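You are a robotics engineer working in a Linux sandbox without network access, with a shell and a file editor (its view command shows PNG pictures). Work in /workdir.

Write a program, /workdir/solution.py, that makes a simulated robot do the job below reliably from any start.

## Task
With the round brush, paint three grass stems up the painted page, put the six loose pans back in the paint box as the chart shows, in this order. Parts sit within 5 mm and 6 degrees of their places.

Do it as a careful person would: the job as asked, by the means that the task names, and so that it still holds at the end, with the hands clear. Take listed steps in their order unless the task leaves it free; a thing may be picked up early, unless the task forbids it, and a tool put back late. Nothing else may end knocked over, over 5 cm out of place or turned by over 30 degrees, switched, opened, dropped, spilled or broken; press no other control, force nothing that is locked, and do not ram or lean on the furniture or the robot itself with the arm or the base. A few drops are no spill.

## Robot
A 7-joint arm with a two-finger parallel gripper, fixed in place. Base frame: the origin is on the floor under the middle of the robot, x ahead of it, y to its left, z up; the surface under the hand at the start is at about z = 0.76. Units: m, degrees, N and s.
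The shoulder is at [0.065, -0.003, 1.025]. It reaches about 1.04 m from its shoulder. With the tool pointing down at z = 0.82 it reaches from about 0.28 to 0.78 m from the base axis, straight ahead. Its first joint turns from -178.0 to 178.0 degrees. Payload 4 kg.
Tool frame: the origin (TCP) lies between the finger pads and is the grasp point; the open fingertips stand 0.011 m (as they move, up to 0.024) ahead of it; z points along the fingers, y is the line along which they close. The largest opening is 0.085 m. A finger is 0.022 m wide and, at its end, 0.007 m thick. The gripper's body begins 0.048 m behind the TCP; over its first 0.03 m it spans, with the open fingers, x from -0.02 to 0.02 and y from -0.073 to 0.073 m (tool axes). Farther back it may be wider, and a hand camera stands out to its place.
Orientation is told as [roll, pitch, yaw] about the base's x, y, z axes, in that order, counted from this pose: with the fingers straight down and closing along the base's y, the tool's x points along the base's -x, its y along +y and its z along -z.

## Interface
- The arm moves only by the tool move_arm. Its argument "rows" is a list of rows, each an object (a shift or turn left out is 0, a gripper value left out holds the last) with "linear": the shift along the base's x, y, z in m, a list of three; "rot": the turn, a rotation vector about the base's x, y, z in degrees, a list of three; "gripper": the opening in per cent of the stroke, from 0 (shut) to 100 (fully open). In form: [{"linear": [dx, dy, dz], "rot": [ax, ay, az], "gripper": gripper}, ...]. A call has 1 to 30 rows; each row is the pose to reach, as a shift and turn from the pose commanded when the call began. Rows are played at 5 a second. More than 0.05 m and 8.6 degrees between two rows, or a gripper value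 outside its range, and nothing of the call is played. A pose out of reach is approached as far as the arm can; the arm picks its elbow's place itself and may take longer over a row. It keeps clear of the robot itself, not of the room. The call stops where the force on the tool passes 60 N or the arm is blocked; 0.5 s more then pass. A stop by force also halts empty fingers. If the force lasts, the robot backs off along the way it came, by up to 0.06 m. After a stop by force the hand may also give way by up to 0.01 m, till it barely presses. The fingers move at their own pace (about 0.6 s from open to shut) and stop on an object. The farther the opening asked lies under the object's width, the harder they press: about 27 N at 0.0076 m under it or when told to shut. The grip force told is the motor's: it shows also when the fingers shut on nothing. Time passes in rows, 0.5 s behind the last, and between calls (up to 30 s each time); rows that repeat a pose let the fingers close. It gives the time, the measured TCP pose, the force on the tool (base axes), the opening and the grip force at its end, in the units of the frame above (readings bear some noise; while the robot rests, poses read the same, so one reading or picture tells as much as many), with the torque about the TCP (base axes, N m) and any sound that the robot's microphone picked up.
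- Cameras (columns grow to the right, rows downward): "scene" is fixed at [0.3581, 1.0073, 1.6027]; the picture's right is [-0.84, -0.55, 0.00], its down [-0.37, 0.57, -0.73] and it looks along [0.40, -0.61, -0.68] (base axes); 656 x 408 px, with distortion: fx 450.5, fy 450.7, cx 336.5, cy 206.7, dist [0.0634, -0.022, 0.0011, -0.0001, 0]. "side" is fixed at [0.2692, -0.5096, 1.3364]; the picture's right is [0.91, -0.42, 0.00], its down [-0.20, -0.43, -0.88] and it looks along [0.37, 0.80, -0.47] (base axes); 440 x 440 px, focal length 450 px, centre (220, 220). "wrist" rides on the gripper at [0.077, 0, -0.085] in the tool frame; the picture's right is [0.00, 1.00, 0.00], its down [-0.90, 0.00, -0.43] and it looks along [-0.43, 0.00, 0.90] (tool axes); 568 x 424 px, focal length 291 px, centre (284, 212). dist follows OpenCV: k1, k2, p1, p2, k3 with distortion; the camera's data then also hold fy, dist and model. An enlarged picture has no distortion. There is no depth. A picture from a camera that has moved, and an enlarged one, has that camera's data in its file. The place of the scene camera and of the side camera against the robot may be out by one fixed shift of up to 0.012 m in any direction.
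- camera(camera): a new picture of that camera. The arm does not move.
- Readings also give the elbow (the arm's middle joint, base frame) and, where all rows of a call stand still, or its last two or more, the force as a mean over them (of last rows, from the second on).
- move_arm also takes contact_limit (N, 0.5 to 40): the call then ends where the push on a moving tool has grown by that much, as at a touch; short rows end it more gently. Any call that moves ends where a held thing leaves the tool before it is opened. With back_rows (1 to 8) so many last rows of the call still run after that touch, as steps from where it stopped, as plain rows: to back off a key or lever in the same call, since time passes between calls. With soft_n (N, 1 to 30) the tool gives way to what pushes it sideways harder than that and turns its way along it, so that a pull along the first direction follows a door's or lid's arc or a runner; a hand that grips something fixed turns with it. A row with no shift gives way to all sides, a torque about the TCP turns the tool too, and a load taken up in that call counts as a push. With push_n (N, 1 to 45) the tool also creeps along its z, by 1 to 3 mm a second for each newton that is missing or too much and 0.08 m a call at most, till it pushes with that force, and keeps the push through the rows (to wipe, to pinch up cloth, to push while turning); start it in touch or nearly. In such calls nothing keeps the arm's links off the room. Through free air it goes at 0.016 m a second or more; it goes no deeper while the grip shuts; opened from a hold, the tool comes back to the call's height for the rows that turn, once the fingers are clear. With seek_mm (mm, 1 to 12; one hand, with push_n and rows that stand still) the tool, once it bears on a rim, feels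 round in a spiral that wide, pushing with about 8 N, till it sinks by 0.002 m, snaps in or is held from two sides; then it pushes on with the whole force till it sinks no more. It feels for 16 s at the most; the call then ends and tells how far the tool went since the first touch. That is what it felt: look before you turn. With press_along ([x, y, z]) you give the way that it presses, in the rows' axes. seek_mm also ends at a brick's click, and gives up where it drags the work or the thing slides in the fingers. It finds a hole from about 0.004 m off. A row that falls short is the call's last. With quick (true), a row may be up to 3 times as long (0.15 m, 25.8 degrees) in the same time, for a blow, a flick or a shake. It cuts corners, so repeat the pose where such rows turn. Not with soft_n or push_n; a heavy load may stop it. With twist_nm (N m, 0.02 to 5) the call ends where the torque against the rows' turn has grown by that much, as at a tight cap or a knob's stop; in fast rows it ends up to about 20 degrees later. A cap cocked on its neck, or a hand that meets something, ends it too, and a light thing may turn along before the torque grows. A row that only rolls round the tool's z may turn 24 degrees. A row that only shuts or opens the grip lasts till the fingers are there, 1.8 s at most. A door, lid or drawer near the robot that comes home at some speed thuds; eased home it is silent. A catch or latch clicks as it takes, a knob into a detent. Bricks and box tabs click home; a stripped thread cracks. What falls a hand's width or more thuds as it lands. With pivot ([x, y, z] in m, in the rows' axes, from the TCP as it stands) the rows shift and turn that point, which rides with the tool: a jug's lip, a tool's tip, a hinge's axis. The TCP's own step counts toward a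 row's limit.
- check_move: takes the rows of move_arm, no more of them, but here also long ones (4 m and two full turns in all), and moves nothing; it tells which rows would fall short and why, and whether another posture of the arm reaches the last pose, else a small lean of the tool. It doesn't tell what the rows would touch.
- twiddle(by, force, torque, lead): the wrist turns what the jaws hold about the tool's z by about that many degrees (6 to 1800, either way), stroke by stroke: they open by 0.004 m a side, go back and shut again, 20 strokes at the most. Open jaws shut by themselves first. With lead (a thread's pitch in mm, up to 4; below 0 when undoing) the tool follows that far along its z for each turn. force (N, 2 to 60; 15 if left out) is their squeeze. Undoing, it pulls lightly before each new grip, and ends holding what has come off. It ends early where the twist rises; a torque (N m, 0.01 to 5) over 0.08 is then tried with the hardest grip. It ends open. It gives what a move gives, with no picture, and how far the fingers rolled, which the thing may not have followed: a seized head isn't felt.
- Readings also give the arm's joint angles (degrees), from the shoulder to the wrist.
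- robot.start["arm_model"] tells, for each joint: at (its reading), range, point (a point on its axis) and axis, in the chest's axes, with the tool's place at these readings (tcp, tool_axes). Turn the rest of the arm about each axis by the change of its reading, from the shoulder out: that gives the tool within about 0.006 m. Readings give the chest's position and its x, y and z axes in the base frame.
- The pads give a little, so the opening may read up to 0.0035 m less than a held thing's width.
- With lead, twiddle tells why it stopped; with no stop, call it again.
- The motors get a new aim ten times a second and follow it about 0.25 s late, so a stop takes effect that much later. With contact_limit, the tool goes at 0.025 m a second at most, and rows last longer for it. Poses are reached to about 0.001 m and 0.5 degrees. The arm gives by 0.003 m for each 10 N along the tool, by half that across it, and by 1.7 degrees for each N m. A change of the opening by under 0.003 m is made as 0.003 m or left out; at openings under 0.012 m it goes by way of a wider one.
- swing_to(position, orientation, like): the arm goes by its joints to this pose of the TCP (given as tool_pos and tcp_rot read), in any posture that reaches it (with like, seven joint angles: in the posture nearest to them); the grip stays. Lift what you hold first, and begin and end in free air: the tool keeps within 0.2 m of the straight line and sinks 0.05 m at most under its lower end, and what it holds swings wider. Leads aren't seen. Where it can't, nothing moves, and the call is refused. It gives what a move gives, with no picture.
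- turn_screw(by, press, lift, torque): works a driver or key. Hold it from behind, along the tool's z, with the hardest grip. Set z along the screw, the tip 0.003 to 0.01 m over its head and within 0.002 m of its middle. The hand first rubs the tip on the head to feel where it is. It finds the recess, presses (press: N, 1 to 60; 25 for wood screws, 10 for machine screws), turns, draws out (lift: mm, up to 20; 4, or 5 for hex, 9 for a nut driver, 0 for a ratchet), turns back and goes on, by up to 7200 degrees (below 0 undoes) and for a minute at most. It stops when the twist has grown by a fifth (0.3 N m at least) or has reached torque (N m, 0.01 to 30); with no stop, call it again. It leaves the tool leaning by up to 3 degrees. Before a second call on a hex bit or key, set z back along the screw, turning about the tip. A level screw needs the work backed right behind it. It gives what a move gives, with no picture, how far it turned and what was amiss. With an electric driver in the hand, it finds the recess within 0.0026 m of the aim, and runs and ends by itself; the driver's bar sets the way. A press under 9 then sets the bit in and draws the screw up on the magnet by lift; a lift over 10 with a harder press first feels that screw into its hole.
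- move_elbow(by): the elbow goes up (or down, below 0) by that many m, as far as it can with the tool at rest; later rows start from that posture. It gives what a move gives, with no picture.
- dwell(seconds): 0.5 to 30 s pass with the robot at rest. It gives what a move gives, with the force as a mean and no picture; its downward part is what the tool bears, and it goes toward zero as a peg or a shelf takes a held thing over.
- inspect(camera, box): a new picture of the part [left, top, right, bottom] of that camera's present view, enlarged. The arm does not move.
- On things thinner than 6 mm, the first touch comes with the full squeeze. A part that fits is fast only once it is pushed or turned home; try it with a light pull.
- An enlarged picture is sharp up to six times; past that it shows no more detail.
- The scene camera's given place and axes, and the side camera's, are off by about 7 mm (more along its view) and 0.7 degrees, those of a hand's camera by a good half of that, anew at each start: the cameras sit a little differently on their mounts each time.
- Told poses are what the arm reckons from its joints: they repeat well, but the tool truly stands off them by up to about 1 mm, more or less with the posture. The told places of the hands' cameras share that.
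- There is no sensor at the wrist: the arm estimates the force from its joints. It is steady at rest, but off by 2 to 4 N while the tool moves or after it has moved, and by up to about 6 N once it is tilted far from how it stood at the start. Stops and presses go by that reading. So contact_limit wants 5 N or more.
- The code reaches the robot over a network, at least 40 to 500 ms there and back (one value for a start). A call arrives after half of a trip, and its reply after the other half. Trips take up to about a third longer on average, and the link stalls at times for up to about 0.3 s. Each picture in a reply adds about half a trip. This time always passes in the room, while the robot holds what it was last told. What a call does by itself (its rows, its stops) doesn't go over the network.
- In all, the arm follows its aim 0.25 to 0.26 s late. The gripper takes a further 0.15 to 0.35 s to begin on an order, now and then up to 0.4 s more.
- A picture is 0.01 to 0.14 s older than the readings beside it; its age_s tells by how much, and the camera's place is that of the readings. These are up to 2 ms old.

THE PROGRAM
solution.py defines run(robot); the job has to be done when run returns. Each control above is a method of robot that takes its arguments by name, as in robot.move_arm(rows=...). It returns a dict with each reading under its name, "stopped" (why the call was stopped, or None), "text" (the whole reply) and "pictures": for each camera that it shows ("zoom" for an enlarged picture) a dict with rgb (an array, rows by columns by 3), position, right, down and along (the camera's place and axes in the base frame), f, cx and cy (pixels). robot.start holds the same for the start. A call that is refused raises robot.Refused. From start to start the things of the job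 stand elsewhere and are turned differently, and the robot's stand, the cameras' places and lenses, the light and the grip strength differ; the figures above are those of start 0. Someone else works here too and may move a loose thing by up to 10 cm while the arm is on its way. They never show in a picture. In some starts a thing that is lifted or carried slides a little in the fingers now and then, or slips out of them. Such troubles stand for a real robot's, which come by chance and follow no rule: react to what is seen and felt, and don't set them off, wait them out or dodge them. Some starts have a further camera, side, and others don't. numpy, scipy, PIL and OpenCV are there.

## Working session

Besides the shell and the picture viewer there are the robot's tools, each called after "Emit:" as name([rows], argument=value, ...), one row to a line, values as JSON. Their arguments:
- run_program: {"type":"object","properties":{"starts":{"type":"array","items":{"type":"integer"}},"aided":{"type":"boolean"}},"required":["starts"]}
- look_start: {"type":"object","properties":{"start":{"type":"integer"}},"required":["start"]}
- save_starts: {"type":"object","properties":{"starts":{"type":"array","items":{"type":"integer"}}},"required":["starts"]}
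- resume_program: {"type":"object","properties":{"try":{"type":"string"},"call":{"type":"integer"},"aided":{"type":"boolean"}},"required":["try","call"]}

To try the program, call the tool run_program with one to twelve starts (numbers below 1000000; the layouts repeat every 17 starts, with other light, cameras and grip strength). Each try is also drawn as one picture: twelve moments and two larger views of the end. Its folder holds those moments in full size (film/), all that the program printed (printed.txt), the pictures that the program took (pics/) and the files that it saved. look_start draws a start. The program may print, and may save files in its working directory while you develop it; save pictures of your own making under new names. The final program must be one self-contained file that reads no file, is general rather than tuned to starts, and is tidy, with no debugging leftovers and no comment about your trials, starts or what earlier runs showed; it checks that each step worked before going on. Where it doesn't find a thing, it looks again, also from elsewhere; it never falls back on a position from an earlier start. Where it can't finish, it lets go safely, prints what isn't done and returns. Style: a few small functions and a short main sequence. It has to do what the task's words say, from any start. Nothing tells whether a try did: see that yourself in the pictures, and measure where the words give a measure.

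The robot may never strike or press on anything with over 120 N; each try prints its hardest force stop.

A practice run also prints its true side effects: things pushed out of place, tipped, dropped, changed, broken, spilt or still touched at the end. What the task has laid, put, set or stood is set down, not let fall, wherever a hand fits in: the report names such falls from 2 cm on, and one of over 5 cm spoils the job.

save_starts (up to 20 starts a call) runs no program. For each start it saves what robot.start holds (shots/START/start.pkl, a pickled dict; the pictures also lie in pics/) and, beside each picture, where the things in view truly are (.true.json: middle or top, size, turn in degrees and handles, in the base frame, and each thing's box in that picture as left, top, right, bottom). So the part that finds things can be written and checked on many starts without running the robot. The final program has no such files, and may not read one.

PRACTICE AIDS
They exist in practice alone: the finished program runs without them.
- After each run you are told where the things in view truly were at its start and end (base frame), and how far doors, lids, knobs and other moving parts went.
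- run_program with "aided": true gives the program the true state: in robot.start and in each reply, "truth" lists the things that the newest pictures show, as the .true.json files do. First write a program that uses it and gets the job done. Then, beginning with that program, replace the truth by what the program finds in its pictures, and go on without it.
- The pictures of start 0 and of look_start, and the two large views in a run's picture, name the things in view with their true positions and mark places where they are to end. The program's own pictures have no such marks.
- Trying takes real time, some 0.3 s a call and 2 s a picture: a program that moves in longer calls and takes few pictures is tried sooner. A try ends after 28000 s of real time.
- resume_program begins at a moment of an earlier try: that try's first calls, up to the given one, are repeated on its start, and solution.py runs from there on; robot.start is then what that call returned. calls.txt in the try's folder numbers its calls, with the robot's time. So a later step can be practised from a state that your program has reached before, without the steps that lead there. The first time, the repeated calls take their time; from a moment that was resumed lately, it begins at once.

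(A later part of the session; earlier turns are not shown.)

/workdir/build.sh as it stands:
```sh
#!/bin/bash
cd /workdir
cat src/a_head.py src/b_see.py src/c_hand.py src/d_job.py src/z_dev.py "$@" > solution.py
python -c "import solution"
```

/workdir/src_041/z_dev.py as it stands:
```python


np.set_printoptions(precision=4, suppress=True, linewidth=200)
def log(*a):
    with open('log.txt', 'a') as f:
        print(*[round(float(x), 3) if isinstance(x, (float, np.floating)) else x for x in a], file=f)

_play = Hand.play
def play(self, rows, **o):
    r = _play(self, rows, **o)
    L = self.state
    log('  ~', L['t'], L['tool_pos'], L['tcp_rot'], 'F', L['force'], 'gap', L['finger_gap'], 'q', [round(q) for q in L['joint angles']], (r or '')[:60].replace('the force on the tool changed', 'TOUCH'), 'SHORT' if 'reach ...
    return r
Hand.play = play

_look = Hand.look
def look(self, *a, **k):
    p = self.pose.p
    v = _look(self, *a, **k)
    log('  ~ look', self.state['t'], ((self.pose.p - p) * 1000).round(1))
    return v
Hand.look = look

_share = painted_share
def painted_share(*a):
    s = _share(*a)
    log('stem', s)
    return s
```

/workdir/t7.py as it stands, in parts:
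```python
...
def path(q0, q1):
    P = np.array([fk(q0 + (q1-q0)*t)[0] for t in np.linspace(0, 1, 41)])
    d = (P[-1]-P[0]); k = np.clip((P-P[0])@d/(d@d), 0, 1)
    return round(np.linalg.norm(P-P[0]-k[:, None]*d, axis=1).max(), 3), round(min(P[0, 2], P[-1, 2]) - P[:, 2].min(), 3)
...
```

Emit:
run_program(starts=[124,125,126,127,128,129])

```text
start 124: the program ran to its end; ended at 681 s after 345 calls; force stops 0; side effects: none; picture: runs/042_start124/film.png
truly, at the start (base frame, m): round brush middle [0.635, 0.494, 0.775], turned 90.0 degrees; painted page middle [0.773, 0.499, 0.769], turned to -0.0 degrees (shut 0.0, open 180.0); orange paint pan middle [0.555, 0.132, 0.765], turned 16.0 degrees; scarlet paint pan middle [0.553, 0.364, 0.765], turned -22.0 degrees; olive green paint pan middle [0.562, 0.249, 0.765], turned -22.0 degrees; lemon yellow paint pan middle [0.57, 0.066, 0.765], turned -9.0 degrees; sky blue paint pan middle [0.578, 0.437, 0.765], turned 1.0 degrees; mint green paint pan middle [0.582, 0.199, 0.765], turned -1.0 degrees; crimson paint pan middle [0.652, 0.305, 0.768], turned -95.0 degrees; ochre yellow paint pan middle [0.648, 0.261, 0.768], turned -95.0 degrees; forest green paint pan middle [0.644, 0.216, 0.768], turned -95.0 degrees; rose madder paint pan middle [0.679, 0.304, 0.768], turned -95.0 degrees; white paint pan middle [0.64, 0.172, 0.768], turned -95.0 degrees; pine green paint pan middle [0.671, 0.212, 0.768], turned -95.0 degrees; carmine paint pan middle [0.706, 0.299, 0.768], turned -95.0 degrees; blue grey paint pan middle [0.667, 0.167, 0.768], turned -95.0 degrees
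truly, at the end (base frame, m): round brush middle [0.636, 0.495, 0.775], turned 90.0 degrees; painted page middle [0.773, 0.499, 0.769], turned to -0.0 degrees (shut 0.0, open 180.0); orange paint pan middle [0.815, 0.29, 0.768], turned -96.0 degrees; scarlet paint pan middle [0.787, 0.294, 0.768], turned -95.0 degrees; olive green paint pan middle [0.703, 0.257, 0.768], turned -96.0 degrees; lemon yellow paint pan middle [0.675, 0.26, 0.768], turned -96.0 degrees; sky blue paint pan middle [0.782, 0.202, 0.768], turned -95.0 degrees; mint green paint pan middle [0.752, 0.206, 0.768], turned -95.0 degrees; red paint pan middle [0.759, 0.298, 0.768], turned -95.0 degrees; grass green paint pan middle [0.783, 0.248, 0.768], turned -96.0 degrees; gamboge yellow paint pan middle [0.842, 0.288, 0.768], turned -96.0 degrees; lime green paint pan middle [0.756, 0.252, 0.768], turned -96.0 degrees; sap green paint pan middle [0.81, 0.245, 0.768], turned -95.0 degrees; vermilion paint pan middle [0.732, 0.3, 0.768], turned -95.0 degrees; deep green paint pan middle [0.837, 0.243, 0.768], turned -96.0 degrees; moss green paint pan middle [0.73, 0.255, 0.768], turned -96.0 degrees
truly, parts that move: painted page turns from 0 (shut) to 180 (open) degrees: -0 at the start, -0 to -0 on the way, -0 at the end; sketchbook cover turns from 0 (shut) to 180 (open) degrees: 180 at the start, 180 to 180 on the way, 180 at the end; water mister trigger turns from 0 (shut) to 20 (open) degrees: -0 at the start, -0 to -0 on the way, -0 at the end
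Done.

start 125: the program ran to its end; ended at 791 s after 393 calls; force stops 0; side effects: none; picture: runs/042_start125/film.png
truly, at the start (base frame, m): round brush middle [0.581, 0.344, 0.775], turned 89.0 degrees; painted page middle [0.719, 0.347, 0.769], turned to -0.0 degrees (shut 0.0, open 180.0); orange paint pan middle [0.504, -0.009, 0.765], turned -6.0 degrees; scarlet paint pan middle [0.512, 0.212, 0.765], turned -13.0 degrees; olive green paint pan middle [0.507, 0.127, 0.765], turned -12.0 degrees; lemon yellow paint pan middle [0.493, -0.126, 0.765], turned 6.0 degrees; sky blue paint pan middle [0.522, 0.283, 0.765], turned -7.0 degrees; mint green paint pan middle [0.505, 0.043, 0.765], turned 0.0 degrees; crimson paint pan middle [0.602, 0.155, 0.768], turned -95.0 degrees; ochre yellow paint pan middle [0.598, 0.111, 0.768], turned -95.0 degrees
truly, at the end (base frame, m): round brush middle [0.582, 0.344, 0.775], turned 89.0 degrees; painted page middle [0.72, 0.347, 0.769], turned to -0.0 degrees (shut 0.0, open 180.0); orange paint pan middle [0.766, 0.14, 0.768], turned -95.0 degrees; scarlet paint pan middle [0.738, 0.142, 0.768], turned -95.0 degrees; olive green paint pan middle [0.653, 0.104, 0.768], turned -94.0 degrees; lemon yellow paint pan middle [0.625, 0.108, 0.768], turned -95.0 degrees; sky blue paint pan middle [0.73, 0.053, 0.768], turned -96.0 degrees; mint green paint pan middle [0.703, 0.056, 0.768], turned -96.0 degrees; red paint pan middle [0.712, 0.147, 0.768], turned -95.0 degrees; grass green paint pan middle [0.737, 0.097, 0.768], turned -95.0 degrees; lime green paint pan middle [0.711, 0.101, 0.768], turned -95.0 degrees; vermilion paint pan middle [0.685, 0.149, 0.768], turned -95.0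 degrees; sap green paint pan middle [0.764, 0.093, 0.768], turned -95.0 degrees; gamboge yellow paint pan middle [0.796, 0.136, 0.768], turned -96.0 degrees; moss green paint pan middle [0.684, 0.103, 0.768], turned -95.0 degrees; deep green paint pan middle [0.791, 0.092, 0.768], turned -95.0 degrees
truly, parts that move: painted page turns from 0 (shut) to 180 (open) degrees: -0 at the start, -0 to -0 on the way, -0 at the end; sketchbook cover turns from 0 (shut) to 180 (open) degrees: 180 at the start, 180 to 180 on the way, 180 at the end; water mister trigger turns from 0 (shut) to 20 (open) degrees: -0 at the start, -0 to -0 on the way, -0 at the end
Done.

start 126: the program ran to its end; ended at 586 s after 316 calls; force stops 0; side effects: none; picture: runs/042_start126/film.png
truly, at the start (base frame, m): round brush middle [0.635, 0.457, 0.775], turned 88.0 degrees; painted page middle [0.773, 0.458, 0.769], turned to -0.0 degrees (shut 0.0, open 180.0); orange paint pan middle [0.563, 0.054, 0.765], turned -8.0 degrees; scarlet paint pan middle [0.558, 0.315, 0.765], turned 4.0 degrees; olive green paint pan middle [0.56, 0.211, 0.765], turned -20.0 degrees; lemon yellow paint pan middle [0.583, -0.005, 0.765], turned 9.0 degrees; sky blue paint pan middle [0.579, 0.377, 0.765], turned -1.0 degrees; mint green paint pan middle [0.575, 0.143, 0.765], turned 9.0 degrees; white paint pan middle [0.64, 0.122, 0.768], turned -95.0 degrees; forest green paint pan middle [0.644, 0.166, 0.768], turned -95.0 degrees; ochre yellow paint pan middle [0.648, 0.211, 0.768], turned -95.0 degrees; blue grey paint pan middle [0.667, 0.117, 0.768], turned -95.0 degrees; pine green paint pan middle [0.671, 0.162, 0.768], turned -95.0 degrees; crimson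 paint pan middle [0.652, 0.255, 0.768], turned -95.0 degrees; rose madder paint pan middle [0.679, 0.254, 0.768], turned -95.0 degrees; raw umber paint pan middle [0.694, 0.115, 0.768], turned -95.0 degrees
truly, at the end (base frame, m): round brush middle [0.638, 0.457, 0.775], turned 88.0 degrees; painted page middle [0.773, 0.458, 0.769], turned to -0.0 degrees (shut 0.0, open 180.0); orange paint pan middle [0.815, 0.241, 0.768], turned -95.0 degrees; scarlet paint pan middle [0.789, 0.244, 0.768], turned -95.0 degrees; olive green paint pan middle [0.705, 0.204, 0.768], turned -95.0 degrees; lemon yellow paint pan middle [0.677, 0.209, 0.768], turned -95.0 degrees; sky blue paint pan middle [0.782, 0.152, 0.768], turned -95.0 degrees; mint green paint pan middle [0.754, 0.156, 0.768], turned -95.0 degrees; red paint pan middle [0.762, 0.247, 0.768], turned -94.0 degrees; grass green paint pan middle [0.785, 0.197, 0.768], turned -95.0 degrees; lime green paint pan middle [0.759, 0.201, 0.768], turned -95.0 degrees; vermilion paint pan middle [0.735, 0.249, 0.768], turned -94.0 degrees; sap green paint pan middle [0.812, 0.194, 0.768], turned -95.0 degrees; gamboge yellow paint pan middle [0.845, 0.236, 0.768], turned -95.0 degrees; moss green paint pan middle [0.732, 0.203, 0.768], turned -95.0 degrees; deep green paint pan middle [0.839, 0.192, 0.768], turned -95.0 degrees
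truly, parts that move: painted page turns from 0 (shut) to 180 (open) degrees: -0 at the start, -0 to -0 on the way, -0 at the end; sketchbook cover turns from 0 (shut) to 180 (open) degrees: 180 at the start, 180 to 180 on the way, 180 at the end; water mister trigger turns from 0 (shut) to 20 (open) degrees: -0 at the start, -0 to -0 on the way, -0 at the end
Done.

start 127: the program ran to its end; ended at 697 s after 372 calls; force stops 0; side effects: none; picture: runs/042_start127/film.png
truly, at the start (base frame, m): round brush middle [0.519, 0.4, 0.775], turned 93.0 degrees; painted page middle [0.657, 0.412, 0.769], turned to -0.0 degrees (shut 0.0, open 180.0); orange paint pan middle [0.466, 0.025, 0.765], turned 18.0 degrees; scarlet paint pan middle [0.478, 0.233, 0.765], turned -7.0 degrees; olive green paint pan middle [0.457, 0.177, 0.765], turned 3.0 degrees; lemon yellow paint pan middle [0.45, -0.037, 0.765], turned 18.0 degrees; sky blue paint pan middle [0.459, 0.323, 0.765], turned -3.0 degrees; mint green paint pan middle [0.45, 0.105, 0.765], turned -9.0 degrees; crimson paint pan middle [0.552, 0.205, 0.768], turned -95.0 degrees; ochre yellow paint pan middle [0.548, 0.161, 0.768], turned -95.0 degrees; rose madder paint pan middle [0.579, 0.204, 0.768], turned -95.0 degrees
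truly, at the end (base frame, m): round brush middle [0.519, 0.409, 0.775], turned 93.0 degrees; painted page middle [0.657, 0.412, 0.769], turned to -0.0 degrees (shut 0.0, open 180.0); orange paint pan middle [0.717, 0.193, 0.768], turned -95.0 degrees; scarlet paint pan middle [0.689, 0.194, 0.768], turned -96.0 degrees; olive green paint pan middle [0.602, 0.157, 0.768], turned -95.0 degrees; lemon yellow paint pan middle [0.576, 0.16, 0.768], turned -95.0 degrees; sky blue paint pan middle [0.681, 0.107, 0.768], turned -97.0 degrees; mint green paint pan middle [0.653, 0.109, 0.768], turned -96.0 degrees; red paint pan middle [0.662, 0.199, 0.768], turned -96.0 degrees; grass green paint pan middle [0.683, 0.151, 0.768], turned -95.0 degrees; lime green paint pan middle [0.656, 0.154, 0.768], turned -95.0 degrees; vermilion paint pan middle [0.635, 0.202, 0.768], turned -95.0 degrees; sap green paint pan middle [0.713, 0.147, 0.768], turned -95.0 degrees; gamboge yellow paint pan middle [0.746, 0.189, 0.768], turned -93.0 degrees; moss green paint pan middle [0.629, 0.156, 0.768], turned -95.0 degrees; deep green paint pan middle [0.74, 0.145, 0.768], turned -95.0 degrees
truly, parts that move: painted page turns from 0 (shut) to 180 (open) degrees: -0 at the start, -0 to -0 on the way, -0 at the end; sketchbook cover turns from 0 (shut) to 180 (open) degrees: 180 at the start, 180 to 180 on the way, 180 at the end; water mister trigger turns from 0 (shut) to 20 (open) degrees: -0 at the start, -0 to -0 on the way, -0 at the end
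Done.

start 128: the program ran to its end; ended at 674 s after 379 calls; force stops 0; side effects: none; picture: runs/042_start128/film.png
truly, at the start (base frame, m): round brush middle [0.517, 0.446, 0.775], turned 87.0 degrees; painted page middle [0.655, 0.445, 0.769], turned to -0.0 degrees (shut 0.0, open 180.0); orange paint pan middle [0.478, 0.077, 0.765], turned 15.0 degrees; scarlet paint pan middle [0.443, 0.317, 0.765], turned 3.0 degrees; olive green paint pan middle [0.445, 0.231, 0.765], turned -2.0 degrees; lemon yellow paint pan middle [0.485, 0.005, 0.765], turned 8.0 degrees; sky blue paint pan middle [0.467, 0.385, 0.765], turned -10.0 degrees; mint green paint pan middle [0.48, 0.144, 0.765], turned -7.0 degrees; white paint pan middle [0.54, 0.122, 0.768], turned -95.0 degrees; blue grey paint pan middle [0.567, 0.117, 0.768], turned -95.0 degrees; raw umber paint pan middle [0.594, 0.115, 0.768], turned -95.0 degrees; forest green paint pan middle [0.544, 0.166, 0.768], turned -95.0 degrees; postcard block middle [0.565, -0.095, 0.764], turned -94.0 degrees; pine green paint pan middle [0.571, 0.162, 0.768], turned -95.0 degrees; flat wash brush middle [0.63, 0.025, 0.766], turned -2.0 degrees; burnt sienna paint pan middle [0.621, 0.112, 0.768], turned -95.0 degrees
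truly, at the end (base frame, m): round brush middle [0.516, 0.447, 0.775], turned 88.0 degrees; painted page middle [0.655, 0.445, 0.769], turned to -0.0 degrees (shut 0.0, open 180.0); orange paint pan middle [0.717, 0.239, 0.768], turned -96.0 degrees; scarlet paint pan middle [0.689, 0.243, 0.768], turned -96.0 degrees; olive green paint pan middle [0.601, 0.203, 0.768], turned -94.0 degrees; lemon yellow paint pan middle [0.574, 0.205, 0.768], turned -95.0 degrees; sky blue paint pan middle [0.679, 0.154, 0.768], turned -96.0 degrees; mint green paint pan middle [0.651, 0.153, 0.768], turned -95.0 degrees; red paint pan middle [0.661, 0.246, 0.768], turned -95.0 degrees; grass green paint pan middle [0.686, 0.198, 0.768], turned -95.0 degrees; lime green paint pan middle [0.659, 0.201, 0.768], turned -95.0 degrees; sap green paint pan middle [0.713, 0.194, 0.768], turned -95.0 degrees; gamboge yellow paint pan middle [0.744, 0.237, 0.768], turned -96.0 degrees; vermilion paint pan middle [0.634, 0.249, 0.768], turned -95.0 degrees; moss green paint pan middle [0.632, 0.204, 0.768], turned -95.0 degrees; deep green paint pan middle [0.74, 0.192, 0.768], turned -95.0 degrees
truly, parts that move: painted page turns from 0 (shut) to 180 (open) degrees: -0 at the start, -0 to -0 on the way, -0 at the end; sketchbook cover turns from 0 (shut) to 180 (open) degrees: 180 at the start, 180 to 180 on the way, 180 at the end; water mister trigger turns from 0 (shut) to 20 (open) degrees: -0 at the start, -0 to -0 on the way, -0 at the end
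Done.

start 129: the program ran to its end; ended at 600 s after 363 calls; force stops 0; side effects: none; picture: runs/042_start129/film.png
truly, at the start (base frame, m): round brush middle [0.63, 0.353, 0.775], turned 87.0 degrees; painted page middle [0.768, 0.349, 0.769], turned to -0.0 degrees (shut 0.0, open 180.0); orange paint pan middle [0.576, -0.044, 0.765], turned -20.0 degrees; scarlet paint pan middle [0.571, 0.187, 0.765], turned 14.0 degrees; olive green paint pan middle [0.562, 0.115, 0.765], turned -12.0 degrees; lemon yellow paint pan middle [0.559, -0.105, 0.765], turned 9.0 degrees; sky blue paint pan middle [0.581, 0.25, 0.765], turned -6.0 degrees; mint green paint pan middle [0.547, 0.056, 0.765], turned -3.0 degrees; postcard block middle [0.665, -0.195, 0.764], turned -94.0 degrees
truly, at the end (base frame, m): round brush middle [0.631, 0.358, 0.775], turned 87.0 degrees; painted page middle [0.768, 0.349, 0.769], turned to -0.0 degrees (shut 0.0, open 180.0); orange paint pan middle [0.815, 0.14, 0.768], turned -96.0 degrees; scarlet paint pan middle [0.788, 0.143, 0.768], turned -96.0 degrees; olive green paint pan middle [0.702, 0.104, 0.768], turned -95.0 degrees; lemon yellow paint pan middle [0.675, 0.107, 0.768], turned -95.0 degrees; sky blue paint pan middle [0.782, 0.052, 0.768], turned -95.0 degrees; mint green paint pan middle [0.754, 0.056, 0.768], turned -95.0 degrees; red paint pan middle [0.761, 0.147, 0.768], turned -95.0 degrees; grass green paint pan middle [0.787, 0.097, 0.768], turned -95.0 degrees; lime green paint pan middle [0.76, 0.102, 0.768], turned -95.0 degrees; sap green paint pan middle [0.813, 0.094, 0.768], turned -95.0 degrees; vermilion paint pan middle [0.734, 0.149, 0.768], turned -95.0 degrees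; gamboge yellow paint pan middle [0.845, 0.137, 0.768], turned -95.0 degrees; moss green paint pan middle [0.733, 0.103, 0.768], turned -95.0 degrees; deep green paint pan middle [0.84, 0.092, 0.768], turned -95.0 degrees
truly, parts that move: painted page turns from 0 (shut) to 180 (open) degrees: -0 at the start, -0 to -0 on the way, -0 at the end; sketchbook cover turns from 0 (shut) to 180 (open) degrees: 180 at the start, 180 to 180 on the way, 180 at the end; water mister trigger turns from 0 (shut) to 20 (open) degrees: -0 at the start, -0 to -0 on the way, -0 at the end
Done.
```

```bash
cd /workdir; ./build.sh; python t39.py 042_start124 042_start125 042_start126 042_start127 042_start128 042_start129; cp cand_041.py solution.py; cmp solution.py runs/042_start129/solution.py && echo final-restored
```

```text
042_start124 [0.7418 0.2289 0.773 ] -5.49 [ 3.   0.8 -3.1]
   left-far 7:-4.4 10:-4.4 294:-3.8 322:-2.8 343:-3.9 344:-3.7
   left-near 7:-4.6 10:-4.6 12:-5.0 343:-4.5 344:-4.1
   far 12:-3.9
   watch [62, 74, 97, 108, 129, 139]
042_start125 [0.6925 0.0789 0.773 ] -5.3 [-3.3 -1.1  3.4]
   left-far 7:-4.6 10:-4.4 332:-4.1 356:-4.3 384:-4.3 385:-4.1
   left-near 7:-4.7 10:-4.4 12:-4.9 384:-4.4 385:-4.3
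   far 12:-4.0
   watch [63, 75, 98, 109, 130, 140]
042_start126 [0.7406 0.1779 0.773 ] -5.26 [ 0.3 -0.1 11.9]
   left-far 7:-4.3 10:-5.2 275:-4.7 303:-4.5 325:-4.5 326:-4.2
   left-near 7:-4.6 10:-5.6 12:-4.6 325:-4.9 326:-4.6
   watch [61, 73, 95, 106, 127, 137]
042_start127 [0.6401 0.1301 0.773 ] -5.35 [ 0.8 -0.  -1.3]
   left-far 7:-4.1 10:-4.9 288:-4.7 305:-4.8 306:-4.5 333:-4.2 366:-1.8 385:-2.0 386:-1.8
   left-near 7:-4.6 10:-5.2 12:-4.9 305:-5.1 306:-4.8 385:-3.1 386:-2.9
   far 12:-3.9 333:-3.3
   watch [61, 73, 96, 107, 128, 138]
042_start128 [0.642  0.1762 0.773 ] -5.48 [-6.4 -3.6 -0.9]
   left-far 7:-4.4 10:-4.8 304:-3.7 343:-3.5 360:-4.4 361:-4.1
   left-near 7:-4.6 10:-4.7 12:-5.4 360:-4.6 361:-4.4
   watch [61, 73, 96, 107, 128, 138]
042_start129 [0.7407 0.0776 0.773 ] -5.6 [-1.2 -1.6 -5.4]
   left-far 7:-4.3 10:-4.3 251:-4.1 252:-4.4 303:-3.6 332:-3.4 363:-4.3 364:-4.1
   left-near 7:-4.8 10:-4.5 12:-4.9 251:-4.1 252:-4.7 363:-4.6 364:-4.5
   far 12:-3.8
   watch [61, 73, 95, 106, 127, 136]
final-restored
```

View /workdir/m.png

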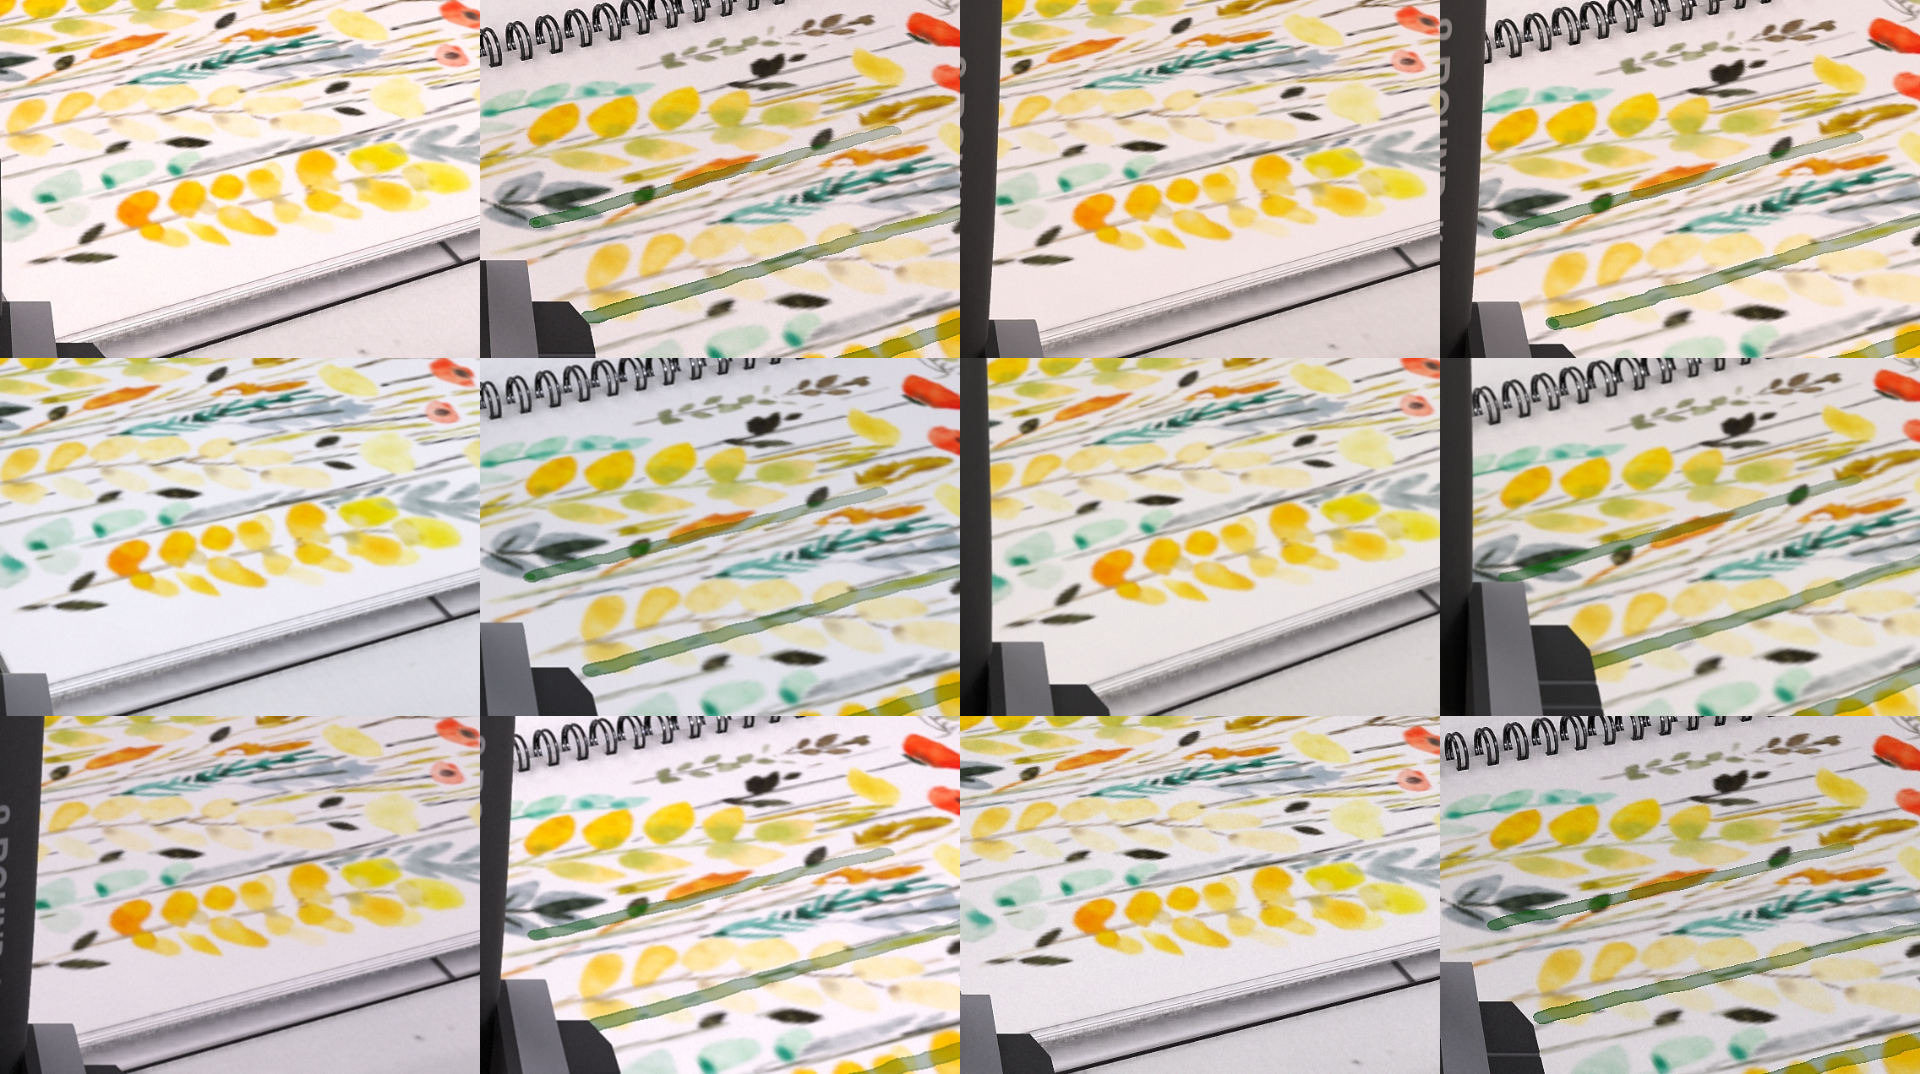

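```bash
cd /workdir && cat > t46.py <<'E'
# small montage of all pan-phase pictures of runs
import sys,glob,os,cv2,numpy as np
run=sys.argv[1]; a=int(sys.argv[2]); out=sys.argv[3]
fs=sorted(glob.glob(f'runs/{run}/pics/*_[zw]*.png'),key=lambda f:int(os.path.basename(f).split('_')[0]))
ims=[]
for f in fs:
    n=int(os.path.basename(f).split('_')[0])
    if n<a: continue
    im=cv2.imread(f); im=cv2.convertScaleAbs(im,alpha=235/np.percentile(im,97)); im=cv2.resize(im,(200,150),interpolation=cv2.INTER_AREA); cv2.putText(im,str(n),(3,18),0,0.6,(255,255,0),2); ims.append(im)
while len(ims)%10: ims.append(ims[0]*0)
cv2.imwrite(out,np.vstack([np.hstack(ims[k:k+10]) for k in range(0,len(ims),10)]))
E
python t46.py 042_start127 155 m1.png; python t46.py 042_start129 155 m2.png; python t46.py 042_start125 155 m3.png; python t46.py 042_start128 155 m4.png; python t46.py 041_start121 155 m5.png
```

```text
(no output)
```

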